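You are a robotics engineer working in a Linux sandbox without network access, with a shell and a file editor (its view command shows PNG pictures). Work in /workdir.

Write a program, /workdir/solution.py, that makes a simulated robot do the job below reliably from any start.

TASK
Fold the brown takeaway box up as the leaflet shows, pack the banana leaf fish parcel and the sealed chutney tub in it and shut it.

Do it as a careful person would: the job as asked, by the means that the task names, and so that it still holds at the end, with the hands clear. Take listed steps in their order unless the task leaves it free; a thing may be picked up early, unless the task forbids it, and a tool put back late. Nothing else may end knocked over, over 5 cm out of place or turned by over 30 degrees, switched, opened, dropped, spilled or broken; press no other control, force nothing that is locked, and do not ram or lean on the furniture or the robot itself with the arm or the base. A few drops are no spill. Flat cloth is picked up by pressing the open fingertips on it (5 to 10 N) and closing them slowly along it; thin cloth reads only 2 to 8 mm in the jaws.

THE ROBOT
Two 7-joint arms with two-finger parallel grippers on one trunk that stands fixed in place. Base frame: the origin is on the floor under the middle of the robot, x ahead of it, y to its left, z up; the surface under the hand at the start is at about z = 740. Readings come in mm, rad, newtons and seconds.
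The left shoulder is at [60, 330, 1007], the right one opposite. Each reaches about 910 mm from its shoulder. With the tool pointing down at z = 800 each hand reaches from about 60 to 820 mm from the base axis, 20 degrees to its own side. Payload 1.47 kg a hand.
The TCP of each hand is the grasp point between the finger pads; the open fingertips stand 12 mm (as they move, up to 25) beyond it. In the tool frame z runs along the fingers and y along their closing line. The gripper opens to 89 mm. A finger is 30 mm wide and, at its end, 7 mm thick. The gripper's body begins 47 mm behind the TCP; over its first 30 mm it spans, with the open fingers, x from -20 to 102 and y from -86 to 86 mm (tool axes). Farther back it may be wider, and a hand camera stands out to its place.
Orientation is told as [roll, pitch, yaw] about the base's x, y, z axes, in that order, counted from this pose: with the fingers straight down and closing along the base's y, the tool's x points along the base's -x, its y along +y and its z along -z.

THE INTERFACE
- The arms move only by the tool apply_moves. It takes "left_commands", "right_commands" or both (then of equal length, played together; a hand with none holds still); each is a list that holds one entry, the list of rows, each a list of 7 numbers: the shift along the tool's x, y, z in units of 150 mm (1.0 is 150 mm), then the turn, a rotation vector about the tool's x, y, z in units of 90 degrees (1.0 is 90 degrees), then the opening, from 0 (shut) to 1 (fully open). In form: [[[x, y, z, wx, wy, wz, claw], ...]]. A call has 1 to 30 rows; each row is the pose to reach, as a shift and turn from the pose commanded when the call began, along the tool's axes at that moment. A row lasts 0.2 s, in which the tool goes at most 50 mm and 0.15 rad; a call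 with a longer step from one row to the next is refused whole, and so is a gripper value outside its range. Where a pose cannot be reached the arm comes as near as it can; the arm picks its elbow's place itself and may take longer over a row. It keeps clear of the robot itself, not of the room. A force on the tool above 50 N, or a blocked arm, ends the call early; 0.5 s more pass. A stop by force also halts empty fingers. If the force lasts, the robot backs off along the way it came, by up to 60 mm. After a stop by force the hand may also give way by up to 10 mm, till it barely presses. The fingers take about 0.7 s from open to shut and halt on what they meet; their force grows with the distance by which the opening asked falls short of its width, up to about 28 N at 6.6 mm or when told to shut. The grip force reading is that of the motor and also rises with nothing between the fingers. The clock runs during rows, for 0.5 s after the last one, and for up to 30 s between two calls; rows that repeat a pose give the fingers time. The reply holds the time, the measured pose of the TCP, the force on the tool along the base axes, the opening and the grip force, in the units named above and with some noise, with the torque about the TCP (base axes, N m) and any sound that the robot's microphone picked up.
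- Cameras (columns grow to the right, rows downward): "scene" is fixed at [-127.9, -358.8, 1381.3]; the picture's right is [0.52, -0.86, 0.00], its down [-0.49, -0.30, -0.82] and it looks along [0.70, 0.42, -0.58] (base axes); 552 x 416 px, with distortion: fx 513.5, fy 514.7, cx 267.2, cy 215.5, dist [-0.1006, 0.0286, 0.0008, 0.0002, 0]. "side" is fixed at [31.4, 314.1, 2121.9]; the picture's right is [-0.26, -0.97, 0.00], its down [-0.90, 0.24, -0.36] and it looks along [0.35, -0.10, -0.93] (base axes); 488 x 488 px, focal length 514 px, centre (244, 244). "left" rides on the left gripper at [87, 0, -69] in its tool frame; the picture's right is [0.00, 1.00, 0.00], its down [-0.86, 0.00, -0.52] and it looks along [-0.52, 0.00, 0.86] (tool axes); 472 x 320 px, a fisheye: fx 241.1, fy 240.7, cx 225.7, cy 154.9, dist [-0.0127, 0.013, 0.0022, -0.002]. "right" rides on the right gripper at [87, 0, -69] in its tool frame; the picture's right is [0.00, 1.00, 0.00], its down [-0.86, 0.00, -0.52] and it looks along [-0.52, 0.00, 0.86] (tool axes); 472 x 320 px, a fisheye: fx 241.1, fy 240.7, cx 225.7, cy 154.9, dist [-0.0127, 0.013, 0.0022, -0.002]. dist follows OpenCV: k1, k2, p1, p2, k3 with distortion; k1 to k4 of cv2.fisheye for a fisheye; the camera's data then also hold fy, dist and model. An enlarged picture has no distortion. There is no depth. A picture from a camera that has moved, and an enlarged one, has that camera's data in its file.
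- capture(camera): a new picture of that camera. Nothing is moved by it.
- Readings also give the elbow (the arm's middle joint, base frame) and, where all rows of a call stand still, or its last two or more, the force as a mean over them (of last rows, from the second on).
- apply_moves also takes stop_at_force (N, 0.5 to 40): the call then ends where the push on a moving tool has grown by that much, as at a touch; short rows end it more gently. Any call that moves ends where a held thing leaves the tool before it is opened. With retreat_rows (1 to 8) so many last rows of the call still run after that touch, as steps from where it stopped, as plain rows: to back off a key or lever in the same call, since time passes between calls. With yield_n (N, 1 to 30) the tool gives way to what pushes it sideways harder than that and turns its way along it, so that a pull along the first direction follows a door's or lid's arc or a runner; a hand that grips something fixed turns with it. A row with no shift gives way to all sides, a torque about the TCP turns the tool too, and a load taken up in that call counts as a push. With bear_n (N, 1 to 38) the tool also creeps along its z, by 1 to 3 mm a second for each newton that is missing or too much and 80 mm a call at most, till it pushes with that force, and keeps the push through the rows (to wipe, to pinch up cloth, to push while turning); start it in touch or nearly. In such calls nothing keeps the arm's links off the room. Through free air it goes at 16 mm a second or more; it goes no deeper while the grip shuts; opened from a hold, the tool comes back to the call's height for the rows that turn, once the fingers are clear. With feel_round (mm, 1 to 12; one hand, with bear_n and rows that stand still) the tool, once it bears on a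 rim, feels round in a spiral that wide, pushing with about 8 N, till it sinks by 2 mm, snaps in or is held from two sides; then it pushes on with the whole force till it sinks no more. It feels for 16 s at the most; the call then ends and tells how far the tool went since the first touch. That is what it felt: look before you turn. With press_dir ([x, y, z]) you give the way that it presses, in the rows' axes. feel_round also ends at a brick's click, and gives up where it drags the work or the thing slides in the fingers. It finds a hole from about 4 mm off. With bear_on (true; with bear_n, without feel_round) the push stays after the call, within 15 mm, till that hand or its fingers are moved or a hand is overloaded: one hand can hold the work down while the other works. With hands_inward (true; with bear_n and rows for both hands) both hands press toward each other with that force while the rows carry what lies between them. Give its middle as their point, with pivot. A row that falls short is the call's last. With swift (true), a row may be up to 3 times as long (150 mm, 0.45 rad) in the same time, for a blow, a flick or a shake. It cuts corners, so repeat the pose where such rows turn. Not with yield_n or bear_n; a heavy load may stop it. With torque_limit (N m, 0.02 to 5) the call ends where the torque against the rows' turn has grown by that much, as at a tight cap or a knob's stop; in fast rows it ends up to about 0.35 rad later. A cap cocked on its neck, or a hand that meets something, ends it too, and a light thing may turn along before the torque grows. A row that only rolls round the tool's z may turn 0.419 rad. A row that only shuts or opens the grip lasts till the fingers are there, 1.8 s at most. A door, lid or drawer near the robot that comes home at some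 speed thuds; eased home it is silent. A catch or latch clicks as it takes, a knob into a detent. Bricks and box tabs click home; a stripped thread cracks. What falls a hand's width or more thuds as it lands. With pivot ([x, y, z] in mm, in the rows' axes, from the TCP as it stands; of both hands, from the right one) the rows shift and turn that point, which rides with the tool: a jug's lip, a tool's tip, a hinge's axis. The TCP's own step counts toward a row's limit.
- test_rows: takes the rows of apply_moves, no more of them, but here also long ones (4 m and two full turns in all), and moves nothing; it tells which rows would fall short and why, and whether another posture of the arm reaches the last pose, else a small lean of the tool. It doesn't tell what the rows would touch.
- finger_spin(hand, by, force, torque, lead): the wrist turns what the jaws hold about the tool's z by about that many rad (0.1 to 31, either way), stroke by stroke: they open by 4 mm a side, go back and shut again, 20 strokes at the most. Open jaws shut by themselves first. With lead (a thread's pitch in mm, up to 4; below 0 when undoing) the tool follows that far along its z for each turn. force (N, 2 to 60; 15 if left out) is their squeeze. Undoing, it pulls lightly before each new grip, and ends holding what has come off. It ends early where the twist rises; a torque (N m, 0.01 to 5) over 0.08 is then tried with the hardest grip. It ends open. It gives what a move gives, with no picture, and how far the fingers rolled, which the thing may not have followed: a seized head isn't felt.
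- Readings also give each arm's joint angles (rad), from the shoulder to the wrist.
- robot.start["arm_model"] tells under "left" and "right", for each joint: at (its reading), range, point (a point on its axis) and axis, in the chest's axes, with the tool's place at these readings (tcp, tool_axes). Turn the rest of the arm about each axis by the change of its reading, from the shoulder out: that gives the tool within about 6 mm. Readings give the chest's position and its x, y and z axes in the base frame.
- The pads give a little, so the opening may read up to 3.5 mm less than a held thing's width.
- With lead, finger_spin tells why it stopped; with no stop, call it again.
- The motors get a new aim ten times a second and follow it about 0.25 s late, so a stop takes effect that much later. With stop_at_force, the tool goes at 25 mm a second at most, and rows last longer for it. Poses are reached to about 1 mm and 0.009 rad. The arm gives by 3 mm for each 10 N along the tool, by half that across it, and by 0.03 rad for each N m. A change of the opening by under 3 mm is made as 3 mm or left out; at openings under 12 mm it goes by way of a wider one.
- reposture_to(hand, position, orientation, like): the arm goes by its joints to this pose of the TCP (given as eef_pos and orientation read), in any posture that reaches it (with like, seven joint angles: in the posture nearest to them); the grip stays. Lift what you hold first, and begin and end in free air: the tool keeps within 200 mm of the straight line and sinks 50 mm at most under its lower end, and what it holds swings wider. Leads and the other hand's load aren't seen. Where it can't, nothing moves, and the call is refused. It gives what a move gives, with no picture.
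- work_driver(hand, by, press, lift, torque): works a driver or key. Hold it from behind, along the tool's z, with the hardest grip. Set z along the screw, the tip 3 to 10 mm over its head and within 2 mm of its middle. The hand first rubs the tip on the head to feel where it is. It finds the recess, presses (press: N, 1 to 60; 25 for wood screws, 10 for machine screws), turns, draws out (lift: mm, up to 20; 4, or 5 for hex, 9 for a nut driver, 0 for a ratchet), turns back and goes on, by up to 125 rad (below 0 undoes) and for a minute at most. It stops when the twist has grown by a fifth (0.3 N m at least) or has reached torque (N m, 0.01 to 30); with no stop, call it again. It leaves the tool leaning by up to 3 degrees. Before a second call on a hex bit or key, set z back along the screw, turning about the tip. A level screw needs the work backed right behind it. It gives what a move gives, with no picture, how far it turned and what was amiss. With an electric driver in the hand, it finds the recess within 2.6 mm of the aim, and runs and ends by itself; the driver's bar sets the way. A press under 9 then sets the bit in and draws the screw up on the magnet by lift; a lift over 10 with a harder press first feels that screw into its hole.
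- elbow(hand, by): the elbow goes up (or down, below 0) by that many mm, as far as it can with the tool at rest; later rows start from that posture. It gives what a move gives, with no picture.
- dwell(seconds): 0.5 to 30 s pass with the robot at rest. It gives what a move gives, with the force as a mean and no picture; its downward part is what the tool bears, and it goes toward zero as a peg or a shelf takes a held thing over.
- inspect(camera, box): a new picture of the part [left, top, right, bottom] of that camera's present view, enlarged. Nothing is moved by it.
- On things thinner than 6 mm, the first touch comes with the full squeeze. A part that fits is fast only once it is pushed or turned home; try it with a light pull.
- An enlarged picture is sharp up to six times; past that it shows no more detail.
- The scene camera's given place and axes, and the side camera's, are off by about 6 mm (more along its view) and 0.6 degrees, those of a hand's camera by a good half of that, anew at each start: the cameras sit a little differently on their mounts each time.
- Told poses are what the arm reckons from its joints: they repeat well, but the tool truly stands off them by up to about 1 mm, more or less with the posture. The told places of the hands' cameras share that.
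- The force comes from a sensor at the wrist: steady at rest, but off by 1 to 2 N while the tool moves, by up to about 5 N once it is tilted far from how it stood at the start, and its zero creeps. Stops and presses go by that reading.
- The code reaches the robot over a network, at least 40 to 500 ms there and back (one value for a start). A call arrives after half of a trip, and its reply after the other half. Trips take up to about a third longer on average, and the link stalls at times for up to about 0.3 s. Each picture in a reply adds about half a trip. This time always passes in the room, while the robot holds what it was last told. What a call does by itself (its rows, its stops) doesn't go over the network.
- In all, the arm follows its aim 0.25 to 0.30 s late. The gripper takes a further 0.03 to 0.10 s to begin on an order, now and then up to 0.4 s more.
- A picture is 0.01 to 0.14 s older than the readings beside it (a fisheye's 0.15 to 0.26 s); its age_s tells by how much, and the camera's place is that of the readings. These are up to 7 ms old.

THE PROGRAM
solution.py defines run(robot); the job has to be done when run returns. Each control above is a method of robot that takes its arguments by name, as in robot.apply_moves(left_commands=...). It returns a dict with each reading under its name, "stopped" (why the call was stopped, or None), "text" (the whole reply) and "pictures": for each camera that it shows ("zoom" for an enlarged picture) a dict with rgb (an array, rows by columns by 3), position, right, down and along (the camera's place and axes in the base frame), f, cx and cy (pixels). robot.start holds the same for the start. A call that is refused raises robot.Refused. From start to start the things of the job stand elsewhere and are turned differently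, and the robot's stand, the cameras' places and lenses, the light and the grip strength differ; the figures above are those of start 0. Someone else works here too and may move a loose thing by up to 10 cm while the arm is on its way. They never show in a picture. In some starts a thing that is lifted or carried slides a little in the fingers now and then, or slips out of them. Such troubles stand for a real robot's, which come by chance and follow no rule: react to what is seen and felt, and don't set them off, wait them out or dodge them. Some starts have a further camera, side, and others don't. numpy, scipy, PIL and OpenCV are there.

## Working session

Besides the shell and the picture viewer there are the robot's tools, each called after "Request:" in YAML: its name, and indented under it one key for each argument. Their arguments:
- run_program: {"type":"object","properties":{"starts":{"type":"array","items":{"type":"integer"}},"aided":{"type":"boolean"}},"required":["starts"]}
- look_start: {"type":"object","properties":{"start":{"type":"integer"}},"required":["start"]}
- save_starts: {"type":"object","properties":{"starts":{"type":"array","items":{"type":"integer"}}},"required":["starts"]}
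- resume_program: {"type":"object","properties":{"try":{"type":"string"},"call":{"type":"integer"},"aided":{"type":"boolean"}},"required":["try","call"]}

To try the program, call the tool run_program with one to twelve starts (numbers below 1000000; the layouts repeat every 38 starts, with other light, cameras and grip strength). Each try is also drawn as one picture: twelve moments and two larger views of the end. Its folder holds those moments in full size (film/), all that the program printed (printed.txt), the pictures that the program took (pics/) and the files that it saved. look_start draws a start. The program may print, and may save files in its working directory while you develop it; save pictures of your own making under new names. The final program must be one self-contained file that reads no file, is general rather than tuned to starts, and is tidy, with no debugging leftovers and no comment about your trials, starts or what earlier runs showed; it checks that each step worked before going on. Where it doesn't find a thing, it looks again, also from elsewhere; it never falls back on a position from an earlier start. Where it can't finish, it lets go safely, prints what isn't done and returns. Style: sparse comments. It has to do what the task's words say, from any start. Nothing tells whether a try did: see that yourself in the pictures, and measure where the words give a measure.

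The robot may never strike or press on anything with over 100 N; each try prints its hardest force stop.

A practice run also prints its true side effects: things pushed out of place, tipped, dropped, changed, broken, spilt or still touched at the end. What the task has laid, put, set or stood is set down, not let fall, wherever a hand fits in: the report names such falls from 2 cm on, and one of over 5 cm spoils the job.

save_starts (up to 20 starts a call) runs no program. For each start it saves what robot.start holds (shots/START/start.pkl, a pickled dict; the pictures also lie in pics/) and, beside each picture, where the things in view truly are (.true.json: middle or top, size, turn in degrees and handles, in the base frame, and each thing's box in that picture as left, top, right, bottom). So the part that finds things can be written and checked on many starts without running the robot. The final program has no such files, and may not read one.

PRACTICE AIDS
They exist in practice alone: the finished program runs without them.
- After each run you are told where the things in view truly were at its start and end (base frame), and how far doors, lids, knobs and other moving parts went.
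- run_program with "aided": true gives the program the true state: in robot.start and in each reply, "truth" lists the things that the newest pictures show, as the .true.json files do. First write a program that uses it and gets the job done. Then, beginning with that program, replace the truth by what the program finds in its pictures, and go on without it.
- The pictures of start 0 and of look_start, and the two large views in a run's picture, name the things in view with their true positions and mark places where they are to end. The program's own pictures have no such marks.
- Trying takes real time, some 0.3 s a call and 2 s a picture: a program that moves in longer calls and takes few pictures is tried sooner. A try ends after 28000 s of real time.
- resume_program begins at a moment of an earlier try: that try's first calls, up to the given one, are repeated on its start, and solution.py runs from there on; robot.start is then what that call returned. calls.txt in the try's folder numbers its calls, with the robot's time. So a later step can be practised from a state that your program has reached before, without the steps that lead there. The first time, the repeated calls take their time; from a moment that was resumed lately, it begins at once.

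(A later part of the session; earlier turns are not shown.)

Request:
run_program:
  starts: [5016,5017,5018,5019,5020,5021,5022,5023,5024,5025,5026,5027]

```text
start 5016: the program ran to its end; ended at 1007 s after 338 calls; force stops 0; side effects: none; picture: runs/075_start5016/film.png
truly, at the start (base frame, mm): brown takeaway box middle [445.0, 87.0, 741.0], turned -76.0 degrees; banana leaf fish parcel middle [596.0, -158.0, 758.0], turned -9.0 degrees; brown takeaway box inside top [447.0, 88.0, 743.0], turned -76.0 degrees; sealed chutney tub middle [582.0, -253.0, 760.0], turned -9.0 degrees; brown takeaway box left back ear middle [524.0, 234.0, 741.0], turned to 0.0 degrees (shut 90.0, open 0.0); brown takeaway box left side middle [416.0, 208.0, 741.0], turned to 0.0 degrees (shut 90.0, open 0.0); brown takeaway box back wall middle [554.0, 114.0, 741.0], turned to -0.0 degrees (shut 90.0, open 0.0); small steel tray middle [591.0, -194.0, 746.0], turned -9.0 degrees; brown takeaway box left lid wing middle [633.0, 250.0, 741.0], turned to 0.0 degrees (shut 90.0, open 0.0); brown takeaway box lid middle [657.0, 139.0, 741.0], turned to 0.0 degrees (shut 90.0, open 0.0); brown takeaway box left front ear middle [306.0, 181.0, 741.0], turned to -0.0 degrees (shut 90.0, open 0.0); brown takeaway box right side middle [474.0, -33.0, 741.0], turned to 0.0 degrees (shut 90.0, open 0.0); brown takeaway box front wall middle [336.0, 61.0, 741.0], turned to -0.0 degrees (shut 90.0, open 0.0); brown takeaway box right front ear middle [365.0, -60.0, 741.0], turned to -0.0 degrees (shut 90.0, open 0.0); brown takeaway box right back ear middle [582.0, -7.0, 741.0], turned to 0.0 degrees (shut 90.0, open 0.0); brown takeaway box wall top middle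 [309.0, 54.0, 741.0], turned to -0.0 degrees (shut 90.0, open 0.0)
truly, at the end (base frame, mm): brown takeaway box middle [403.0, 61.0, 741.0], turned -82.0 degrees; banana leaf fish parcel middle [408.0, 98.0, 757.0], turned 98.0 degrees; brown takeaway box inside top [405.0, 62.0, 743.0], turned -82.0 degrees; sealed chutney tub middle [415.0, 13.0, 759.0], turned -9.0 degrees; brown takeaway box left lid wing middle [393.0, 155.0, 773.0], turned to 91.9 degrees (shut 90.0, open 0.0); brown takeaway box left side middle [389.0, 160.0, 767.0], turned to 89.2 degrees (shut 90.0, open 0.0); brown takeaway box left front ear middle [311.0, 119.0, 767.0], turned to 89.6 degrees (shut 90.0, open 0.0); brown takeaway box left back ear middle [476.0, 144.0, 767.0], turned to 89.4 degrees (shut 90.0, open 0.0); brown takeaway box wall top middle [321.0, 49.0, 792.0], turned to 86.9 degrees (shut 90.0, open 0.0)
truly, parts that move: brown takeaway box left back ear turns from 90 (shut) to 0 (open) degrees: 0 at the start, -27.9 to 141.5 on the way, 89.4 at the end; brown takeaway box left side turns from 90 (shut) to 0 (open) degrees: 0 at the start, 0 to 146.7 on the way, 89.2 at the end; brown takeaway box back wall turns from 90 (shut) to 0 (open) degrees: -0 at the start, -1.4 to 90.5 on the way, 87.4 at the end; brown takeaway box left lid wing turns from 90 (shut) to 0 (open) degrees: 0 at the start, 0 to 155.1 on the way, 91.9 at the end; brown takeaway box lid turns from 90 (shut) to 0 (open) degrees: 0 at the start, -1.1 to 92.1 on the way, 92.1 at the end; brown takeaway box left front ear turns from 90 (shut) to 0 (open) degrees: -0 at the start, -27.9 to 144.2 on the way, 89.6 at the end; brown takeaway box right side turns from 90 (shut) to 0 (open) degrees: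 0 at the start, 0 to 146 on the way, 89.2 at the end; brown takeaway box front wall turns from 90 (shut) to 0 (open) degrees: -0 at the start, -0 to 90.7 on the way, 89.4 at the end

start 5017: the program ran to its end; ended at 976 s after 324 calls; force stops 0; side effects: none; picture: runs/075_start5017/film.png
truly, at the start (base frame, mm): brown takeaway box middle [475.0, 178.0, 741.0], turned -89.0 degrees; banana leaf fish parcel middle [357.0, -147.0, 758.0], turned 82.0 degrees; brown takeaway box inside top [477.0, 178.0, 743.0], turned -89.0 degrees; sealed chutney tub middle [452.0, -161.0, 760.0], turned 82.0 degrees; small steel tray middle [392.0, -152.0, 746.0], turned 82.0 degrees; brown takeaway box left side middle [472.0, 302.0, 741.0], turned to 0.0 degrees (shut 90.0, open 0.0); brown takeaway box left back ear middle [584.0, 304.0, 741.0], turned to 0.0 degrees (shut 90.0, open 0.0); brown takeaway box right side middle [478.0, 53.0, 741.0], turned to 0.0 degrees (shut 90.0, open 0.0); brown takeaway box left front ear middle [360.0, 299.0, 741.0], turned to -0.0 degrees (shut 90.0, open 0.0); brown takeaway box right front ear middle [365.0, 51.0, 741.0], turned to -0.0 degrees (shut 90.0, open 0.0); brown takeaway box back wall middle [587.0, 180.0, 741.0], turned to -0.0 degrees (shut 90.0, open 0.0); brown takeaway box front wall middle [363.0, 175.0, 741.0], turned to -0.0 degrees (shut 90.0, open 0.0); brown takeaway box right back ear middle [589.0, 56.0, 741.0], turned to 0.0 degrees (shut 90.0, open 0.0); brown takeaway box wall top middle [335.0, 175.0, 741.0], turned to -0.0 degrees (shut 90.0, open 0.0); brown takeaway box left lid wing middle [694.0, 296.0, 741.0], turned to 0.0 degrees (shut 90.0, open 0.0); brown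 takeaway box inner wall middle [307.0, 174.0, 741.0], turned to -0.0 degrees (shut 90.0, open 0.0)
truly, at the end (base frame, mm): brown takeaway box middle [403.0, 63.0, 741.0], turned -82.0 degrees; banana leaf fish parcel middle [405.0, 97.0, 757.0], turned 98.0 degrees; brown takeaway box inside top [405.0, 63.0, 743.0], turned -82.0 degrees; sealed chutney tub middle [415.0, 17.0, 759.0], turned 81.0 degrees; brown takeaway box left lid wing middle [394.0, 156.0, 773.0], turned to 92.0 degrees (shut 90.0, open 0.0); brown takeaway box left side middle [389.0, 161.0, 767.0], turned to 89.6 degrees (shut 90.0, open 0.0); brown takeaway box left front ear middle [311.0, 120.0, 767.0], turned to 89.6 degrees (shut 90.0, open 0.0); small steel tray middle [392.0, -152.0, 746.0], turned 82.0 degrees; brown takeaway box left back ear middle [476.0, 145.0, 767.0], turned to 89.4 degrees (shut 90.0, open 0.0); brown takeaway box wall top middle [321.0, 51.0, 792.0], turned to 86.2 degrees (shut 90.0, open 0.0)
truly, parts that move: brown takeaway box left side turns from 90 (shut) to 0 (open) degrees: 0 at the start, 0 to 146.5 on the way, 89.6 at the end; brown takeaway box left back ear turns from 90 (shut) to 0 (open) degrees: 0 at the start, -27.9 to 144.1 on the way, 89.4 at the end; brown takeaway box right side turns from 90 (shut) to 0 (open) degrees: 0 at the start, 0 to 145.8 on the way, 89.2 at the end; brown takeaway box left front ear turns from 90 (shut) to 0 (open) degrees: -0 at the start, -27.9 to 146 on the way, 89.6 at the end; brown takeaway box right front ear turns from 90 (shut) to 0 (open) degrees: -0 at the start, -26.7 to 146.9 on the way, 89.6 at the end; brown takeaway box back wall turns from 90 (shut) to 0 (open) degrees: -0 at the start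, -1 to 90.5 on the way, 87.4 at the end; brown takeaway box front wall turns from 90 (shut) to 0 (open) degrees: -0 at the start, -0 to 90.6 on the way, 89.4 at the end; brown takeaway box right back ear turns from 90 (shut) to 0 (open) degrees: 0 at the start, -26.7 to 141 on the way, 89.4 at the end

start 5018: the program ran to its end; ended at 848 s after 334 calls; force stops 0; side effects: none; picture: runs/075_start5018/film.png
truly, at the start (base frame, mm): brown takeaway box middle [463.0, 3.0, 741.0], turned -123.0 degrees; banana leaf fish parcel middle [495.0, -282.0, 758.0], turned 59.0 degrees; brown takeaway box inside top [465.0, 2.0, 743.0], turned -123.0 degrees; sealed chutney tub middle [576.0, -332.0, 760.0], turned 59.0 degrees; brown takeaway box left front ear middle [436.0, 168.0, 741.0], turned to -0.0 degrees (shut 90.0, open 0.0); brown takeaway box left side middle [531.0, 107.0, 741.0], turned to 0.0 degrees (shut 90.0, open 0.0); brown takeaway box front wall middle [369.0, 63.0, 741.0], turned to -0.0 degrees (shut 90.0, open 0.0); brown takeaway box wall top middle [345.0, 79.0, 741.0], turned to -0.0 degrees (shut 90.0, open 0.0); brown takeaway box inner wall middle [322.0, 94.0, 741.0], turned to -0.0 degrees (shut 90.0, open 0.0); brown takeaway box left back ear middle [624.0, 47.0, 741.0], turned to 0.0 degrees (shut 90.0, open 0.0); brown takeaway box back wall middle [557.0, -58.0, 741.0], turned to -0.0 degrees (shut 90.0, open 0.0); brown takeaway box right front ear middle [302.0, -40.0, 741.0], turned to -0.0 degrees (shut 90.0, open 0.0); brown takeaway box right side middle [396.0, -101.0, 741.0], turned to 0.0 degrees (shut 90.0, open 0.0); brown takeaway box right back ear middle [490.0, -162.0, 741.0], turned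 to 0.0 degrees (shut 90.0, open 0.0); small steel tray middle [525.0, -301.0, 746.0], turned 59.0 degrees; brown takeaway box left lid wing middle [711.0, -21.0, 741.0], turned to 0.0 degrees (shut 90.0, open 0.0)
truly, at the end (base frame, mm): brown takeaway box middle [403.0, 61.0, 741.0], turned -82.0 degrees; banana leaf fish parcel middle [405.0, 98.0, 757.0], turned 98.0 degrees; brown takeaway box inside top [405.0, 61.0, 743.0], turned -82.0 degrees; sealed chutney tub middle [414.0, 15.0, 759.0], turned 58.0 degrees; brown takeaway box left side middle [389.0, 160.0, 767.0], turned to 89.2 degrees (shut 90.0, open 0.0); brown takeaway box left lid wing middle [394.0, 154.0, 772.0], turned to 92.6 degrees (shut 90.0, open 0.0); small steel tray middle [525.0, -301.0, 746.0], turned 58.0 degrees; brown takeaway box left back ear middle [476.0, 143.0, 767.0], turned to 89.4 degrees (shut 90.0, open 0.0); brown takeaway box wall top middle [320.0, 50.0, 792.0], turned to 85.8 degrees (shut 90.0, open 0.0)
truly, parts that move: brown takeaway box left front ear turns from 90 (shut) to 0 (open) degrees: -0 at the start, -26 to 146.7 on the way, 89.6 at the end; brown takeaway box left side turns from 90 (shut) to 0 (open) degrees: 0 at the start, 0 to 145.5 on the way, 89.2 at the end; brown takeaway box front wall turns from 90 (shut) to 0 (open) degrees: -0 at the start, -0 to 90.8 on the way, 89.4 at the end; brown takeaway box wall top turns from 90 (shut) to 0 (open) degrees: -0 at the start, -0 to 98.4 on the way, 85.8 at the end; brown takeaway box inner wall turns from 90 (shut) to 0 (open) degrees: -0 at the start, -0 to 110.1 on the way, 93.3 at the end; brown takeaway box left back ear turns from 90 (shut) to 0 (open) degrees: 0 at the start, -26 to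 143.9 on the way, 89.4 at the end; brown takeaway box back wall turns from 90 (shut) to 0 (open) degrees: -0 at the start, -1.4 to 90.5 on the way, 87.5 at the end; brown takeaway box right front ear turns from 90 (shut) to 0 (open) degrees: -0 at the start, -24.6 to 144.4 on the way, 89.6 at the end

start 5019: the program ran to its end; ended at 1049 s after 336 calls; force stops 0; side effects: none; picture: runs/075_start5019/film.png
truly, at the start (base frame, mm): brown takeaway box middle [420.0, 37.0, 741.0], turned -82.0 degrees; banana leaf fish parcel middle [495.0, -231.0, 758.0], turned 73.0 degrees; brown takeaway box inside top [421.0, 37.0, 743.0], turned -82.0 degrees; sealed chutney tub middle [587.0, -258.0, 760.0], turned 73.0 degrees; small steel tray middle [529.0, -241.0, 746.0], turned 73.0 degrees; yellow napkin middle [661.0, -510.0, 746.0], its own corners [[586.0, -508.0, 741.0], [484.0, -604.0, 742.0], [671.0, -448.0, 742.0], [855.0, -443.0, 749.0]], 54% lying open; brown takeaway box left side middle [402.0, 160.0, 741.0], turned to 0.0 degrees (shut 90.0, open 0.0); brown takeaway box front wall middle [309.0, 21.0, 741.0], turned to -0.0 degrees (shut 90.0, open 0.0); brown takeaway box left front ear middle [291.0, 143.0, 741.0], turned to -0.0 degrees (shut 90.0, open 0.0); brown takeaway box right back ear middle [548.0, -70.0, 741.0], turned to 0.0 degrees (shut 90.0, open 0.0); brown takeaway box wall top middle [281.0, 16.0, 741.0], turned to -0.0 degrees (shut 90.0, open 0.0); brown takeaway box right side middle [438.0, -86.0, 741.0], turned to 0.0 degrees (shut 90.0, open 0.0); brown takeaway box inner wall middle [254.0, 12.0, 741.0], turned to -0.0 degrees (shut 90.0, open 0.0); brown takeaway box back wall middle [530.0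, 53.0, 741.0], turned to -0.0 degrees (shut 90.0, open 0.0); brown takeaway box left back ear middle [512.0, 176.0, 741.0], turned to 0.0 degrees (shut 90.0, open 0.0); brown takeaway box right front ear middle [326.0, -102.0, 741.0], turned to -0.0 degrees (shut 90.0, open 0.0)
truly, at the end (base frame, mm): brown takeaway box middle [403.0, 61.0, 741.0], turned -82.0 degrees; banana leaf fish parcel middle [401.0, 96.0, 757.0], turned 98.0 degrees; brown takeaway box inside top [404.0, 61.0, 743.0], turned -82.0 degrees; sealed chutney tub middle [413.0, 16.0, 759.0], turned 73.0 degrees; brown takeaway box left side middle [389.0, 159.0, 767.0], turned to 89.5 degrees (shut 90.0, open 0.0); brown takeaway box left lid wing middle [394.0, 154.0, 772.0], turned to 92.5 degrees (shut 90.0, open 0.0); brown takeaway box left front ear middle [311.0, 119.0, 767.0], turned to 89.6 degrees (shut 90.0, open 0.0); brown takeaway box left back ear middle [476.0, 143.0, 767.0], turned to 89.4 degrees (shut 90.0, open 0.0); brown takeaway box wall top middle [320.0, 50.0, 792.0], turned to 86.3 degrees (shut 90.0, open 0.0); small steel tray middle [529.0, -241.0, 746.0], turned 73.0 degrees
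truly, parts that move: brown takeaway box left side turns from 90 (shut) to 0 (open) degrees: 0 at the start, 0 to 146 on the way, 89.5 at the end; brown takeaway box front wall turns from 90 (shut) to 0 (open) degrees: -0 at the start, -0 to 90.6 on the way, 89.4 at the end; brown takeaway box left front ear turns from 90 (shut) to 0 (open) degrees: -0 at the start, -27.5 to 145.7 on the way, 89.6 at the end; brown takeaway box right back ear turns from 90 (shut) to 0 (open) degrees: 0 at the start, -27.9 to 145.1 on the way, 89.4 at the end; brown takeaway box wall top turns from 90 (shut) to 0 (open) degrees: -0 at the start, -0 to 98.4 on the way, 86.3 at the end; brown takeaway box right side turns from 90 (shut) to 0 (open) degrees: 0 at the start, 0 to 146.8 on the way, 89.6 at the end; brown takeaway box inner wall turns from 90 (shut) to 0 (open) degrees: -0 at the start, -0 to 110 on the way, 92.8 at the end; brown takeaway box back wall turns from 90 (shut) to 0 (open) degrees: -0 at the start, -0.1 to 90.5 on the way, 87.5 at the end

start 5020: the program ran to its end; ended at 1023 s after 358 calls; force stops 0; side effects: none; picture: runs/075_start5020/film.png
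truly, at the start (base frame, mm): brown takeaway box middle [430.0, 62.0, 741.0], turned -98.0 degrees; banana leaf fish parcel middle [394.0, -151.0, 758.0], turned -10.0 degrees; brown takeaway box inside top [432.0, 61.0, 743.0], turned -98.0 degrees; sealed chutney tub middle [377.0, -246.0, 760.0], turned -10.0 degrees; brown takeaway box front wall middle [319.0, 77.0, 741.0], turned to -0.0 degrees (shut 90.0, open 0.0); brown takeaway box wall top middle [291.0, 81.0, 741.0], turned to -0.0 degrees (shut 90.0, open 0.0); brown takeaway box left front ear middle [336.0, 200.0, 741.0], turned to -0.0 degrees (shut 90.0, open 0.0); brown takeaway box left side middle [447.0, 184.0, 741.0], turned to 0.0 degrees (shut 90.0, open 0.0); brown takeaway box inner wall middle [264.0, 85.0, 741.0], turned to -0.0 degrees (shut 90.0, open 0.0); small steel tray middle [388.0, -187.0, 746.0], turned -10.0 degrees; brown takeaway box right front ear middle [301.0, -46.0, 741.0], turned to -0.0 degrees (shut 90.0, open 0.0); brown takeaway box back wall middle [541.0, 46.0, 741.0], turned to -0.0 degrees (shut 90.0, open 0.0); brown takeaway box right side middle [413.0, -61.0, 741.0], turned to 0.0 degrees (shut 90.0, open 0.0); brown takeaway box left back ear middle [558.0, 169.0, 741.0], turned to 0.0 degrees (shut 90.0, open 0.0); brown takeaway box right back ear middle [523.0, -77.0, 741.0], turned to 0.0 degrees (shut 90.0, open 0.0); brown takeaway box lid middle [646.0, 31.0, 741.0], turned to 0.0 degrees (shut 90.0, open 0.0)
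truly, at the end (base frame, mm): brown takeaway box middle [404.0, 60.0, 741.0], turned -82.0 degrees; banana leaf fish parcel middle [403.0, 97.0, 757.0], turned 98.0 degrees; brown takeaway box inside top [406.0, 60.0, 743.0], turned -82.0 degrees; sealed chutney tub middle [416.0, 19.0, 759.0], turned 7.0 degrees; brown takeaway box left side middle [391.0, 159.0, 767.0], turned to 89.6 degrees (shut 90.0, open 0.0); brown takeaway box left lid wing middle [395.0, 154.0, 772.0], turned to 91.9 degrees (shut 90.0, open 0.0); brown takeaway box left front ear middle [312.0, 118.0, 767.0], turned to 89.6 degrees (shut 90.0, open 0.0); small steel tray middle [388.0, -187.0, 746.0], turned -10.0 degrees; brown takeaway box left back ear middle [477.0, 142.0, 767.0], turned to 89.4 degrees (shut 90.0, open 0.0); brown takeaway box wall top middle [321.0, 49.0, 792.0], turned to 86.4 degrees (shut 90.0, open 0.0)
truly, parts that move: brown takeaway box front wall turns from 90 (shut) to 0 (open) degrees: -0 at the start, -0 to 90.6 on the way, 89.4 at the end; brown takeaway box wall top turns from 90 (shut) to 0 (open) degrees: -0 at the start, -0 to 98.3 on the way, 86.4 at the end; brown takeaway box left front ear turns from 90 (shut) to 0 (open) degrees: -0 at the start, -27.9 to 146.4 on the way, 89.6 at the end; brown takeaway box left side turns from 90 (shut) to 0 (open) degrees: 0 at the start, 0 to 146.6 on the way, 89.6 at the end; brown takeaway box inner wall turns from 90 (shut) to 0 (open) degrees: -0 at the start, -0 to 109.9 on the way, 92.8 at the end; brown takeaway box right front ear turns from 90 (shut) to 0 (open) degrees: -0 at the start, -27.9 to 147.6 on the way, 89.6 at the end; brown takeaway box back wall turns from 90 (shut) to 0 (open)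 degrees: -0 at the start, -1.1 to 90.5 on the way, 87.5 at the end; brown takeaway box right side turns from 90 (shut) to 0 (open) degrees: 0 at the start, 0 to 146.6 on the way, 89.4 at the end
tub: it is not in the jaws

start 5021: the program ran to its end; ended at 874 s after 331 calls; force stops 0; side effects: none; picture: runs/075_start5021/film.png
truly, at the start (base frame, mm): brown takeaway box middle [488.0, 107.0, 741.0], turned -96.0 degrees; banana leaf fish parcel middle [517.0, -146.0, 758.0], turned 40.0 degrees; brown takeaway box inside top [489.0, 107.0, 743.0], turned -96.0 degrees; sealed chutney tub middle [579.0, -220.0, 760.0], turned 40.0 degrees; small steel tray middle [540.0, -174.0, 746.0], turned 40.0 degrees; brown takeaway box right side middle [475.0, -16.0, 741.0], turned to 0.0 degrees (shut 90.0, open 0.0); brown takeaway box right front ear middle [363.0, -4.0, 741.0], turned to -0.0 degrees (shut 90.0, open 0.0); brown takeaway box front wall middle [377.0, 119.0, 741.0], turned to -0.0 degrees (shut 90.0, open 0.0); brown takeaway box left front ear middle [389.0, 242.0, 741.0], turned to -0.0 degrees (shut 90.0, open 0.0); brown takeaway box left side middle [501.0, 231.0, 741.0], turned to 0.0 degrees (shut 90.0, open 0.0); brown takeaway box right back ear middle [586.0, -27.0, 741.0], turned to 0.0 degrees (shut 90.0, open 0.0); brown takeaway box wall top middle [348.0, 122.0, 741.0], turned to -0.0 degrees (shut 90.0, open 0.0); brown takeaway box inner wall middle [321.0, 125.0, 741.0], turned to -0.0 degrees (shut 90.0, open 0.0); brown takeaway box left back ear middle [611.0, 219.0, 741.0], turned to 0.0 degrees (shut 90.0, open 0.0); brown takeaway box back wall middle [599.0, 96.0, 741.0], turned to -0.0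 degrees (shut 90.0, open 0.0); brown takeaway box right lid wing middle [696.0, -29.0, 741.0], turned to 0.0 degrees (shut 90.0, open 0.0)
truly, at the end (base frame, mm): brown takeaway box middle [404.0, 62.0, 741.0], turned -82.0 degrees; brown takeaway box inside top [406.0, 63.0, 743.0], turned -82.0 degrees; brown takeaway box left side middle [390.0, 161.0, 767.0], turned to 89.2 degrees (shut 90.0, open 0.0); brown takeaway box left lid wing middle [395.0, 156.0, 772.0], turned to 92.8 degrees (shut 90.0, open 0.0); brown takeaway box left front ear middle [312.0, 120.0, 767.0], turned to 89.6 degrees (shut 90.0, open 0.0); brown takeaway box left back ear middle [477.0, 145.0, 767.0], turned to 89.4 degrees (shut 90.0, open 0.0); brown takeaway box wall top middle [321.0, 51.0, 792.0], turned to 85.8 degrees (shut 90.0, open 0.0)
truly, parts that move: brown takeaway box right side turns from 90 (shut) to 0 (open) degrees: 0 at the start, 0 to 145.2 on the way, 89.2 at the end; brown takeaway box right front ear turns from 90 (shut) to 0 (open) degrees: -0 at the start, -25 to 144.8 on the way, 89.6 at the end; brown takeaway box front wall turns from 90 (shut) to 0 (open) degrees: -0 at the start, -0 to 90.8 on the way, 89.4 at the end; brown takeaway box left front ear turns from 90 (shut) to 0 (open) degrees: -0 at the start, -27.9 to 144.5 on the way, 89.6 at the end; brown takeaway box left side turns from 90 (shut) to 0 (open) degrees: 0 at the start, 0 to 146.5 on the way, 89.2 at the end; brown takeaway box right back ear turns from 90 (shut) to 0 (open) degrees: 0 at the start, -25 to 146.2 on the way, 89.4 at the end; brown takeaway box wall top turns from 90 (shut) to 0 (open) degrees: -0 at the start, -0 to 98.4 on the way, 85.8 at the end; brown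 takeaway box inner wall turns from 90 (shut) to 0 (open) degrees: -0 at the start, -0 to 110.1 on the way, 93.4 at the end

start 5022: the program ran to its end; ended at 894 s after 343 calls; force stops 0; side effects: none; picture: runs/075_start5022/film.png
truly, at the start (base frame, mm): brown takeaway box middle [490.0, 29.0, 741.0], turned 14.0 degrees; banana leaf fish parcel middle [453.0, -285.0, 758.0], turned -37.0 degrees; brown takeaway box inside top [490.0, 30.0, 743.0], turned 14.0 degrees; sealed chutney tub middle [396.0, -362.0, 760.0], turned -37.0 degrees; small steel tray middle [432.0, -314.0, 746.0], turned -37.0 degrees; brown takeaway box left side middle [370.0, -2.0, 741.0], turned to 0.0 degrees (shut 90.0, open 0.0); brown takeaway box front wall middle [518.0, -79.0, 741.0], turned to -0.0 degrees (shut 90.0, open 0.0); brown takeaway box back wall middle [462.0, 137.0, 741.0], turned to -0.0 degrees (shut 90.0, open 0.0); brown takeaway box wall top middle [525.0, -107.0, 741.0], turned to -0.0 degrees (shut 90.0, open 0.0); brown takeaway box left front ear middle [398.0, -111.0, 741.0], turned to -0.0 degrees (shut 90.0, open 0.0); brown takeaway box left back ear middle [342.0, 106.0, 741.0], turned to 0.0 degrees (shut 90.0, open 0.0); brown takeaway box right side middle [611.0, 60.0, 741.0], turned to 0.0 degrees (shut 90.0, open 0.0); brown takeaway box inner wall middle [532.0, -134.0, 741.0], turned to -0.0 degrees (shut 90.0, open 0.0); yellow napkin middle [661.0, -559.0, 746.0], its own corners [[587.0, -558.0, 741.0], [484.0, -654.0, 742.0], [671.0, -497.0, 742.0], [855.0, -493.0, 749.0]], 54% lying open; brown takeaway box right front ear middle [638.0, -49.0, 741.0], turned to -0.0 degrees (shut 90.0, open 0.0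); brown takeaway box right back ear middle [583.0, 167.0, 741.0], turned to 0.0 degrees (shut 90.0, open 0.0)
truly, at the end (base frame, mm): brown takeaway box middle [405.0, 61.0, 741.0], turned -82.0 degrees; banana leaf fish parcel middle [404.0, 97.0, 757.0], turned 98.0 degrees; brown takeaway box inside top [406.0, 62.0, 743.0], turned -82.0 degrees; sealed chutney tub middle [417.0, 19.0, 759.0], turned -37.0 degrees; small steel tray middle [432.0, -314.0, 746.0], turned -37.0 degrees; brown takeaway box left side middle [391.0, 160.0, 767.0], turned to 89.4 degrees (shut 90.0, open 0.0); brown takeaway box left lid wing middle [396.0, 155.0, 771.0], turned to 91.5 degrees (shut 90.0, open 0.0); brown takeaway box left front ear middle [312.0, 119.0, 767.0], turned to 89.6 degrees (shut 90.0, open 0.0); brown takeaway box left back ear middle [477.0, 144.0, 767.0], turned to 89.4 degrees (shut 90.0, open 0.0); brown takeaway box wall top middle [322.0, 50.0, 792.0], turned to 85.0 degrees (shut 90.0, open 0.0)
truly, parts that move: brown takeaway box left side turns from 90 (shut) to 0 (open) degrees: 0 at the start, 0 to 146.7 on the way, 89.4 at the end; brown takeaway box front wall turns from 90 (shut) to 0 (open) degrees: -0 at the start, -0 to 90.7 on the way, 89.4 at the end; brown takeaway box back wall turns from 90 (shut) to 0 (open) degrees: -0 at the start, -0.8 to 90.5 on the way, 87.5 at the end; brown takeaway box wall top turns from 90 (shut) to 0 (open) degrees: -0 at the start, -0 to 98.4 on the way, 85 at the end; brown takeaway box left front ear turns from 90 (shut) to 0 (open) degrees: -0 at the start, -27.9 to 146.9 on the way, 89.6 at the end; brown takeaway box left back ear turns from 90 (shut) to 0 (open) degrees: 0 at the start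, -27.9 to 143.7 on the way, 89.4 at the end; brown takeaway box right side turns from 90 (shut) to 0 (open) degrees: 0 at the start, 0 to 144.4 on the way, 89.4 at the end; brown takeaway box inner wall turns from 90 (shut) to 0 (open) degrees: -0 at the start, -0 to 108.8 on the way, 94.1 at the end

start 5023: the program ran to its end; ended at 960 s after 330 calls; force stops 0; side effects: none; picture: runs/075_start5023/film.png
truly, at the start (base frame, mm): brown takeaway box middle [446.0, 189.0, 741.0], turned -92.0 degrees; banana leaf fish parcel middle [540.0, -58.0, 758.0], turned -11.0 degrees; brown takeaway box inside top [448.0, 189.0, 743.0], turned -92.0 degrees; sealed chutney tub middle [523.0, -152.0, 760.0], turned -11.0 degrees; brown takeaway box left side middle [450.0, 313.0, 741.0], turned to 0.0 degrees (shut 90.0, open 0.0); small steel tray middle [534.0, -93.0, 746.0], turned -11.0 degrees; brown takeaway box left back ear middle [561.0, 309.0, 741.0], turned to 0.0 degrees (shut 90.0, open 0.0); brown takeaway box back wall middle [558.0, 185.0, 741.0], turned to -0.0 degrees (shut 90.0, open 0.0); brown takeaway box left front ear middle [337.0, 316.0, 741.0], turned to -0.0 degrees (shut 90.0, open 0.0); brown takeaway box front wall middle [334.0, 192.0, 741.0], turned to -0.0 degrees (shut 90.0, open 0.0); brown takeaway box wall top middle [306.0, 193.0, 741.0], turned to -0.0 degrees (shut 90.0, open 0.0); brown takeaway box inner wall middle [278.0, 194.0, 741.0], turned to -0.0 degrees (shut 90.0, open 0.0); brown takeaway box right side middle [442.0, 65.0, 741.0], turned to 0.0 degrees (shut 90.0, open 0.0); brown takeaway box left lid wing middle [671.0, 296.0, 741.0], turned to 0.0 degrees (shut 90.0, open 0.0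); brown takeaway box right back ear middle [554.0, 62.0, 741.0], turned to 0.0 degrees (shut 90.0, open 0.0); brown takeaway box lid middle [664.0, 182.0, 741.0], turned to 0.0 degrees (shut 90.0, open 0.0)
truly, at the end (base frame, mm): brown takeaway box middle [396.0, 110.0, 741.0], turned -74.0 degrees; banana leaf fish parcel middle [388.0, 146.0, 757.0], turned 106.0 degrees; brown takeaway box inside top [397.0, 111.0, 743.0], turned -74.0 degrees; sealed chutney tub middle [413.0, 68.0, 759.0], turned -12.0 degrees; brown takeaway box left lid wing middle [373.0, 201.0, 772.0], turned to 92.7 degrees (shut 90.0, open 0.0); brown takeaway box left side middle [368.0, 206.0, 767.0], turned to 89.2 degrees (shut 90.0, open 0.0); brown takeaway box left front ear middle [296.0, 155.0, 767.0], turned to 89.6 degrees (shut 90.0, open 0.0); brown takeaway box left back ear middle [456.0, 202.0, 767.0], turned to 89.4 degrees (shut 90.0, open 0.0); brown takeaway box lid middle [402.0, 112.0, 792.0], turned to 92.4 degrees (shut 90.0, open 0.0); brown takeaway box wall top middle [315.0, 87.0, 792.0], turned to 86.2 degrees (shut 90.0, open 0.0); brown takeaway box lid flap middle [323.0, 90.0, 771.0], turned to 87.2 degrees (shut 90.0, open 0.0); brown takeaway box inner wall middle [319.0, 89.0, 767.0], turned to 93.0 degrees (shut 90.0, open 0.0); brown takeaway box front wall middle [312.0, 87.0, 767.0], turned to 89.4 degrees (shut 90.0, open 0.0); brown takeaway box back wall middle [480.0, 135.0, 767.0], turned to 87.5 degrees (shut 90.0, open 0.0)
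truly, parts that move: brown takeaway box left side turns from 90 (shut) to 0 (open) degrees: 0 at the start, 0 to 146.8 on the way, 89.2 at the end; brown takeaway box left back ear turns from 90 (shut) to 0 (open) degrees: 0 at the start, -27.9 to 142.4 on the way, 89.4 at the end; brown takeaway box back wall turns from 90 (shut) to 0 (open) degrees: -0 at the start, -0.1 to 90.5 on the way, 87.5 at the end; brown takeaway box left front ear turns from 90 (shut) to 0 (open) degrees: -0 at the start, -27.9 to 142.7 on the way, 89.6 at the end; brown takeaway box front wall turns from 90 (shut) to 0 (open) degrees: -0 at the start, -0 to 90.8 on the way, 89.4 at the end; brown takeaway box wall top turns from 90 (shut) to 0 (open) degrees: -0 at the start, -0 to 98.3 on the way, 86.2 at the end; brown takeaway box inner wall turns from 90 (shut) to 0 (open) degrees: -0 at the start, -0 to 110.1 on the way, 93 at the end; brown takeaway box right side turns from 90 (shut) to 0 (open) degrees: 0 at the start, 0 to 146.2 on the way, 89.2 at the end

start 5024: the program ran to its end; ended at 867 s after 322 calls; force stops 0; side effects: none; picture: runs/075_start5024/film.png
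truly, at the start (base frame, mm): brown takeaway box middle [470.0, 100.0, 741.0], turned -83.0 degrees; banana leaf fish parcel middle [434.0, -153.0, 758.0], turned 65.0 degrees; brown takeaway box inside top [472.0, 100.0, 743.0], turned -83.0 degrees; sealed chutney tub middle [521.0, -193.0, 760.0], turned 65.0 degrees; small steel tray middle [466.0, -168.0, 746.0], turned 65.0 degrees; brown takeaway box left side middle [456.0, 224.0, 741.0], turned to 0.0 degrees (shut 90.0, open 0.0); brown takeaway box left front ear middle [344.0, 210.0, 741.0], turned to -0.0 degrees (shut 90.0, open 0.0); brown takeaway box front wall middle [359.0, 87.0, 741.0], turned to -0.0 degrees (shut 90.0, open 0.0); brown takeaway box right front ear middle [373.0, -36.0, 741.0], turned to -0.0 degrees (shut 90.0, open 0.0); brown takeaway box wall top middle [331.0, 84.0, 741.0], turned to -0.0 degrees (shut 90.0, open 0.0); brown takeaway box right side middle [485.0, -23.0, 741.0], turned to 0.0 degrees (shut 90.0, open 0.0); brown takeaway box left back ear middle [566.0, 236.0, 741.0], turned to 0.0 degrees (shut 90.0, open 0.0); brown takeaway box inner wall middle [303.0, 81.0, 741.0], turned to -0.0 degrees (shut 90.0, open 0.0); brown takeaway box back wall middle [581.0, 113.0, 741.0], turned to -0.0 degrees (shut 90.0, open 0.0); brown takeaway box right back ear middle [595.0, -10.0, 741.0], turned to 0.0 degrees (shut 90.0, open 0.0); brown takeaway box left lid wing middle [677.0, 239.0, 741.0], turned to 0.0 degrees (shut 90.0, open 0.0)
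truly, at the end (base frame, mm): brown takeaway box middle [404.0, 62.0, 741.0], turned -82.0 degrees; banana leaf fish parcel middle [402.0, 98.0, 757.0], turned 98.0 degrees; brown takeaway box inside top [406.0, 62.0, 743.0], turned -82.0 degrees; sealed chutney tub middle [418.0, 19.0, 759.0], turned 65.0 degrees; brown takeaway box left side middle [391.0, 160.0, 767.0], turned to 89.3 degrees (shut 90.0, open 0.0); brown takeaway box left lid wing middle [396.0, 156.0, 772.0], turned to 91.9 degrees (shut 90.0, open 0.0); brown takeaway box left front ear middle [312.0, 120.0, 767.0], turned to 89.6 degrees (shut 90.0, open 0.0); brown takeaway box left back ear middle [477.0, 144.0, 767.0], turned to 89.4 degrees (shut 90.0, open 0.0); brown takeaway box wall top middle [322.0, 51.0, 792.0], turned to 87.6 degrees (shut 90.0, open 0.0); small steel tray middle [466.0, -168.0, 746.0], turned 65.0 degrees
truly, parts that move: brown takeaway box left side turns from 90 (shut) to 0 (open) degrees: 0 at the start, 0 to 145.5 on the way, 89.3 at the end; brown takeaway box left front ear turns from 90 (shut) to 0 (open) degrees: -0 at the start, -26 to 143.3 on the way, 89.6 at the end; brown takeaway box front wall turns from 90 (shut) to 0 (open) degrees: -0 at the start, -0 to 90.7 on the way, 89.4 at the end; brown takeaway box right front ear turns from 90 (shut) to 0 (open) degrees: -0 at the start, -23.1 to 148 on the way, 89.6 at the end; brown takeaway box wall top turns from 90 (shut) to 0 (open) degrees: -0 at the start, -0 to 98.4 on the way, 87.6 at the end; brown takeaway box right side turns from 90 (shut) to 0 (open) degrees: 0 at the start, 0 to 144.5 on the way, 89.3 at the end; brown takeaway box left back ear turns from 90 (shut) to 0 (open) degrees: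 0 at the start, -26 to 142.4 on the way, 89.4 at the end; brown takeaway box inner wall turns from 90 (shut) to 0 (open) degrees: -0 at the start, -0 to 110 on the way, 91.6 at the end

start 5025: the program ran to its end; ended at 938 s after 335 calls; force stops 0; side effects: none; picture: runs/075_start5025/film.png
truly, at the start (base frame, mm): brown takeaway box middle [529.0, 219.0, 741.0], turned -124.0 degrees; banana leaf fish parcel middle [551.0, -130.0, 758.0], turned 92.0 degrees; brown takeaway box inside top [531.0, 218.0, 743.0], turned -124.0 degrees; sealed chutney tub middle [646.0, -126.0, 760.0], turned 92.0 degrees; brown takeaway box front wall middle [436.0, 281.0, 741.0], turned to -0.0 degrees (shut 90.0, open 0.0); brown takeaway box right front ear middle [367.0, 178.0, 741.0], turned to -0.0 degrees (shut 90.0, open 0.0); brown takeaway box wall top middle [413.0, 297.0, 741.0], turned to -0.0 degrees (shut 90.0, open 0.0); brown takeaway box inner wall middle [389.0, 312.0, 741.0], turned to -0.0 degrees (shut 90.0, open 0.0); small steel tray middle [587.0, -129.0, 746.0], turned 92.0 degrees; brown takeaway box right side middle [461.0, 116.0, 741.0], turned to 0.0 degrees (shut 90.0, open 0.0); brown takeaway box right back ear middle [554.0, 54.0, 741.0], turned to 0.0 degrees (shut 90.0, open 0.0); brown takeaway box left front ear middle [504.0, 385.0, 741.0], turned to -0.0 degrees (shut 90.0, open 0.0); brown takeaway box right lid wing middle [651.0, 2.0, 741.0], turned to 0.0 degrees (shut 90.0, open 0.0); brown takeaway box left side middle [598.0, 323.0, 741.0], turned to 0.0 degrees (shut 90.0, open 0.0); brown takeaway box back wall middle [623.0, 157.0, 741.0], turned to -0.0 degrees (shut 90.0, open 0.0); brown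 takeaway box left back ear middle [691.0, 261.0, 741.0], turned to 0.0 degrees (shut 90.0, open 0.0)
truly, at the end (base frame, mm): brown takeaway box middle [401.0, 82.0, 741.0], turned -78.0 degrees; banana leaf fish parcel middle [399.0, 116.0, 757.0], turned 102.0 degrees; brown takeaway box inside top [403.0, 83.0, 743.0], turned -78.0 degrees; sealed chutney tub middle [415.0, 40.0, 759.0], turned 93.0 degrees; brown takeaway box left lid wing middle [384.0, 175.0, 773.0], turned to 92.1 degrees (shut 90.0, open 0.0); brown takeaway box left side middle [380.0, 180.0, 767.0], turned to 89.2 degrees (shut 90.0, open 0.0); brown takeaway box left front ear middle [305.0, 134.0, 767.0], turned to 89.6 degrees (shut 90.0, open 0.0); brown takeaway box left back ear middle [468.0, 170.0, 767.0], turned to 89.5 degrees (shut 90.0, open 0.0); brown takeaway box wall top middle [319.0, 65.0, 792.0], turned to 85.3 degrees (shut 90.0, open 0.0); brown takeaway box lid middle [407.0, 84.0, 792.0], turned to 91.0 degrees (shut 90.0, open 0.0); brown takeaway box lid flap middle [327.0, 67.0, 772.0], turned to 88.9 degrees (shut 90.0, open 0.0); brown takeaway box inner wall middle [323.0, 66.0, 767.0], turned to 93.9 degrees (shut 90.0, open 0.0); brown takeaway box front wall middle [316.0, 64.0, 767.0], turned to 89.4 degrees (shut 90.0, open 0.0)
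truly, parts that move: brown takeaway box front wall turns from 90 (shut) to 0 (open) degrees: -0 at the start, -0 to 90.6 on the way, 89.4 at the end; brown takeaway box right front ear turns from 90 (shut) to 0 (open) degrees: -0 at the start, -27.9 to 146.8 on the way, 89.6 at the end; brown takeaway box wall top turns from 90 (shut) to 0 (open) degrees: -0 at the start, -0 to 98.4 on the way, 85.3 at the end; brown takeaway box inner wall turns from 90 (shut) to 0 (open) degrees: -0 at the start, -0 to 109.7 on the way, 93.9 at the end; brown takeaway box right side turns from 90 (shut) to 0 (open) degrees: 0 at the start, 0 to 146.6 on the way, 89.2 at the end; brown takeaway box right back ear turns from 90 (shut) to 0 (open) degrees: 0 at the start, -27.9 to 142.9 on the way, 89.5 at the end; brown takeaway box left front ear turns from 90 (shut) to 0 (open) degrees: -0 at the start, -27.9 to 144.9 on the way, 89.6 at the end; brown takeaway box right lid wing turns from 90 (shut) to 0 (open) degrees: 0 at the start, 0 to 155.8 on the way, 92.6 at the end

start 5026: the program ran to its end; ended at 901 s after 346 calls; force stops 0; side effects: none; picture: runs/075_start5026/film.png
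truly, at the start (base frame, mm): brown takeaway box middle [454.0, 45.0, 741.0], turned -92.0 degrees; banana leaf fish parcel middle [356.0, -236.0, 758.0], turned 108.0 degrees; brown takeaway box inside top [456.0, 45.0, 743.0], turned -92.0 degrees; sealed chutney tub middle [447.0, -207.0, 760.0], turned 108.0 degrees; brown takeaway box left side middle [458.0, 169.0, 741.0], turned to 0.0 degrees (shut 90.0, open 0.0); brown takeaway box left back ear middle [569.0, 165.0, 741.0], turned to 0.0 degrees (shut 90.0, open 0.0); brown takeaway box back wall middle [566.0, 41.0, 741.0], turned to -0.0 degrees (shut 90.0, open 0.0); brown takeaway box left front ear middle [346.0, 172.0, 741.0], turned to -0.0 degrees (shut 90.0, open 0.0); brown takeaway box front wall middle [342.0, 48.0, 741.0], turned to -0.0 degrees (shut 90.0, open 0.0); brown takeaway box wall top middle [314.0, 49.0, 741.0], turned to -0.0 degrees (shut 90.0, open 0.0); brown takeaway box right side middle [450.0, -79.0, 741.0], turned to 0.0 degrees (shut 90.0, open 0.0); brown takeaway box inner wall middle [286.0, 50.0, 741.0], turned to -0.0 degrees (shut 90.0, open 0.0); brown takeaway box left lid wing middle [679.0, 151.0, 741.0], turned to 0.0 degrees (shut 90.0, open 0.0); brown takeaway box lid middle [672.0, 37.0, 741.0], turned to 0.0 degrees (shut 90.0, open 0.0); brown takeaway box right back ear middle [561.0, -83.0, 741.0], turned to 0.0 degrees (shut 90.0, open 0.0); small steel tray middle [390.0, -225.0, 746.0], turned 108.0 degrees
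truly, at the end (base frame, mm): brown takeaway box middle [404.0, 62.0, 741.0], turned -81.0 degrees; banana leaf fish parcel middle [403.0, 99.0, 757.0], turned 98.0 degrees; brown takeaway box inside top [405.0, 62.0, 743.0], turned -81.0 degrees; sealed chutney tub middle [416.0, 18.0, 759.0], turned 107.0 degrees; small steel tray middle [390.0, -225.0, 746.0], turned 108.0 degrees; brown takeaway box left side middle [389.0, 160.0, 767.0], turned to 89.2 degrees (shut 90.0, open 0.0); brown takeaway box left lid wing middle [393.0, 154.0, 772.0], turned to 92.8 degrees (shut 90.0, open 0.0); brown takeaway box left front ear middle [311.0, 118.0, 767.0], turned to 89.6 degrees (shut 90.0, open 0.0); brown takeaway box left back ear middle [476.0, 144.0, 767.0], turned to 89.5 degrees (shut 90.0, open 0.0); brown takeaway box wall top middle [321.0, 49.0, 792.0], turned to 85.0 degrees (shut 90.0, open 0.0)
truly, parts that move: brown takeaway box left side turns from 90 (shut) to 0 (open) degrees: 0 at the start, 0 to 145.5 on the way, 89.2 at the end; brown takeaway box left back ear turns from 90 (shut) to 0 (open) degrees: 0 at the start, -25.9 to 142.4 on the way, 89.5 at the end; brown takeaway box back wall turns from 90 (shut) to 0 (open) degrees: -0 at the start, -0.5 to 90.5 on the way, 88.4 at the end; brown takeaway box left front ear turns from 90 (shut) to 0 (open) degrees: -0 at the start, -25.9 to 149.9 on the way, 89.6 at the end; brown takeaway box front wall turns from 90 (shut) to 0 (open) degrees: -0 at the start, -0 to 90.7 on the way, 89.4 at the end; brown takeaway box wall top turns from 90 (shut) to 0 (open) degrees: -0 at the start, -0 to 98.3 on the way, 85 at the end; brown takeaway box right side turns from 90 (shut) to 0 (open) degrees: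 0 at the start, 0 to 146.6 on the way, 89.2 at the end; brown takeaway box inner wall turns from 90 (shut) to 0 (open) degrees: -0 at the start, -0 to 108.8 on the way, 94.1 at the end

start 5027: the program ran to its end; ended at 916 s after 335 calls; force stops 0; side effects: none; picture: runs/075_start5027/film.png
truly, at the start (base frame, mm): brown takeaway box middle [502.0, 128.0, 741.0], turned -74.0 degrees; banana leaf fish parcel middle [554.0, -200.0, 758.0], turned 179.0 degrees; brown takeaway box inside top [503.0, 128.0, 743.0], turned -74.0 degrees; sealed chutney tub middle [556.0, -104.0, 760.0], turned 179.0 degrees; brown takeaway box left side middle [467.0, 247.0, 741.0], turned to 0.0 degrees (shut 90.0, open 0.0); brown takeaway box back wall middle [609.0, 159.0, 741.0], turned to -0.0 degrees (shut 90.0, open 0.0); brown takeaway box left back ear middle [574.0, 278.0, 741.0], turned to 0.0 degrees (shut 90.0, open 0.0); small steel tray middle [555.0, -164.0, 746.0], turned 179.0 degrees; brown takeaway box front wall middle [394.0, 97.0, 741.0], turned to -0.0 degrees (shut 90.0, open 0.0); brown takeaway box right front ear middle [428.0, -23.0, 741.0], turned to -0.0 degrees (shut 90.0, open 0.0); brown takeaway box left front ear middle [359.0, 216.0, 741.0], turned to -0.0 degrees (shut 90.0, open 0.0); brown takeaway box right side middle [536.0, 8.0, 741.0], turned to 0.0 degrees (shut 90.0, open 0.0); brown takeaway box wall top middle [367.0, 89.0, 741.0], turned to -0.0 degrees (shut 90.0, open 0.0); brown takeaway box right back ear middle [643.0, 39.0, 741.0], turned to 0.0 degrees (shut 90.0, open 0.0); brown takeaway box lid middle [711.0, 188.0, 741.0], turned to 0.0 degrees (shut 90.0, open 0.0); brown takeaway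 box left lid wing middle [683.0, 299.0, 741.0], turned to 0.0 degrees (shut 90.0, open 0.0)
truly, at the end (base frame, mm): brown takeaway box middle [394.0, 83.0, 741.0], turned -82.0 degrees; banana leaf fish parcel middle [390.0, 117.0, 757.0], turned -82.0 degrees; brown takeaway box inside top [395.0, 83.0, 743.0], turned -82.0 degrees; sealed chutney tub middle [405.0, 43.0, 759.0], turned 179.0 degrees; brown takeaway box left lid wing middle [384.0, 176.0, 772.0], turned to 92.1 degrees (shut 90.0, open 0.0); brown takeaway box left side middle [379.0, 181.0, 767.0], turned to 89.2 degrees (shut 90.0, open 0.0); brown takeaway box left front ear middle [301.0, 140.0, 767.0], turned to 89.6 degrees (shut 90.0, open 0.0); brown takeaway box left back ear middle [466.0, 166.0, 767.0], turned to 89.4 degrees (shut 90.0, open 0.0); brown takeaway box wall top middle [311.0, 71.0, 792.0], turned to 87.2 degrees (shut 90.0, open 0.0); brown takeaway box lid middle [401.0, 84.0, 792.0], turned to 92.2 degrees (shut 90.0, open 0.0); brown takeaway box lid flap middle [319.0, 72.0, 772.0], turned to 87.4 degrees (shut 90.0, open 0.0); brown takeaway box inner wall middle [315.0, 71.0, 767.0], turned to 91.9 degrees (shut 90.0, open 0.0); brown takeaway box front wall middle [308.0, 70.0, 767.0], turned to 89.4 degrees (shut 90.0, open 0.0)
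truly, parts that move: brown takeaway box left side turns from 90 (shut) to 0 (open) degrees: 0 at the start, 0 to 146.5 on the way, 89.2 at the end; brown takeaway box back wall turns from 90 (shut) to 0 (open) degrees: -0 at the start, -1.4 to 90.5 on the way, 87.5 at the end; brown takeaway box left back ear turns from 90 (shut) to 0 (open) degrees: 0 at the start, -27.9 to 141.8 on the way, 89.4 at the end; brown takeaway box front wall turns from 90 (shut) to 0 (open) degrees: -0 at the start, -0 to 90.6 on the way, 89.4 at the end; brown takeaway box right front ear turns from 90 (shut) to 0 (open) degrees: -0 at the start, -26 to 149 on the way, 89.6 at the end; brown takeaway box left front ear turns from 90 (shut) to 0 (open) degrees: -0 at the start, -27.9 to 145.6 on the way, 89.6 at the end; brown takeaway box right side turns from 90 (shut) to 0 (open) degrees: 0 at the start, 0 to 145.5 on the way, 89.2 at the end; brown takeaway box wall top turns from 90 (shut) to 0 (open) degrees: -0 at the start, -0 to 98.5 on the way, 87.2 at the end
```

```bash
cd /workdir; cat > /tmp/ends.py <<'E'
import sys,glob,cv2,numpy as np
ims=[]
for d in sorted(glob.glob('/workdir/runs/%s_*'%sys.argv[1])):
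    p=sorted(glob.glob(d+'/pics/*left.png'))
    im=np.hstack([cv2.resize(cv2.imread(q)[20:260,86:386],None,fx=.7,fy=.7,interpolation=cv2.INTER_AREA) for q in p[-3:]])
    cv2.putText(im,d.split('_')[-1],(5,18),0,.6,(0,255,255),2); ims.append(im)
while len(ims)%2: ims.append(ims[0]*0)
cv2.imwrite('/tmp/a.png',np.vstack([np.hstack(ims[i:i+2]) for i in range(0,len(ims),2)]))
E
python3 /tmp/ends.py 075; ls runs/075_start5020/pics | grep png | tail -18 | tr '\n' ' '; tail -75 runs/075_start5020/calls.txt | head -30 | cut -c1-160
```

```text
302_left.png 307_right.png 311_right.png 314_right.png 318_right.png 332_left.png 336_right.png 340_right.png 343_right.png 346_right.png 356_left.png 361_right.png 365_right.png 368_right.png 372_right.png 385_left.png 406_left.png 409_left.png 284 825.9 s apply_moves
285 828.6 s apply_moves
286 829.9 s apply_moves
287 830.2 s capture
288 837.4 s apply_moves
289 839.7 s apply_moves
290 841.0 s apply_moves
291 841.3 s capture
292 845.0 s apply_moves
293 846.3 s apply_moves
294 846.6 s capture
295 850.5 s apply_moves
296 852.5 s apply_moves
297 852.9 s capture
298 855.4 s apply_moves
299 859.6 s apply_moves
300 862.1 s apply_moves
301 864.4 s apply_moves
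302 866.9 s apply_moves
303 869.6 s apply_moves
304 874.5 s apply_moves
305 877.2 s apply_moves
306 877.6 s capture
307 884.7 s apply_moves
308 887.5 s apply_moves
309 889.8 s reposture_to
310 891.1 s apply_moves
311 891.5 s capture
312 898.5 s apply_moves
313 900.8 s apply_moves
```

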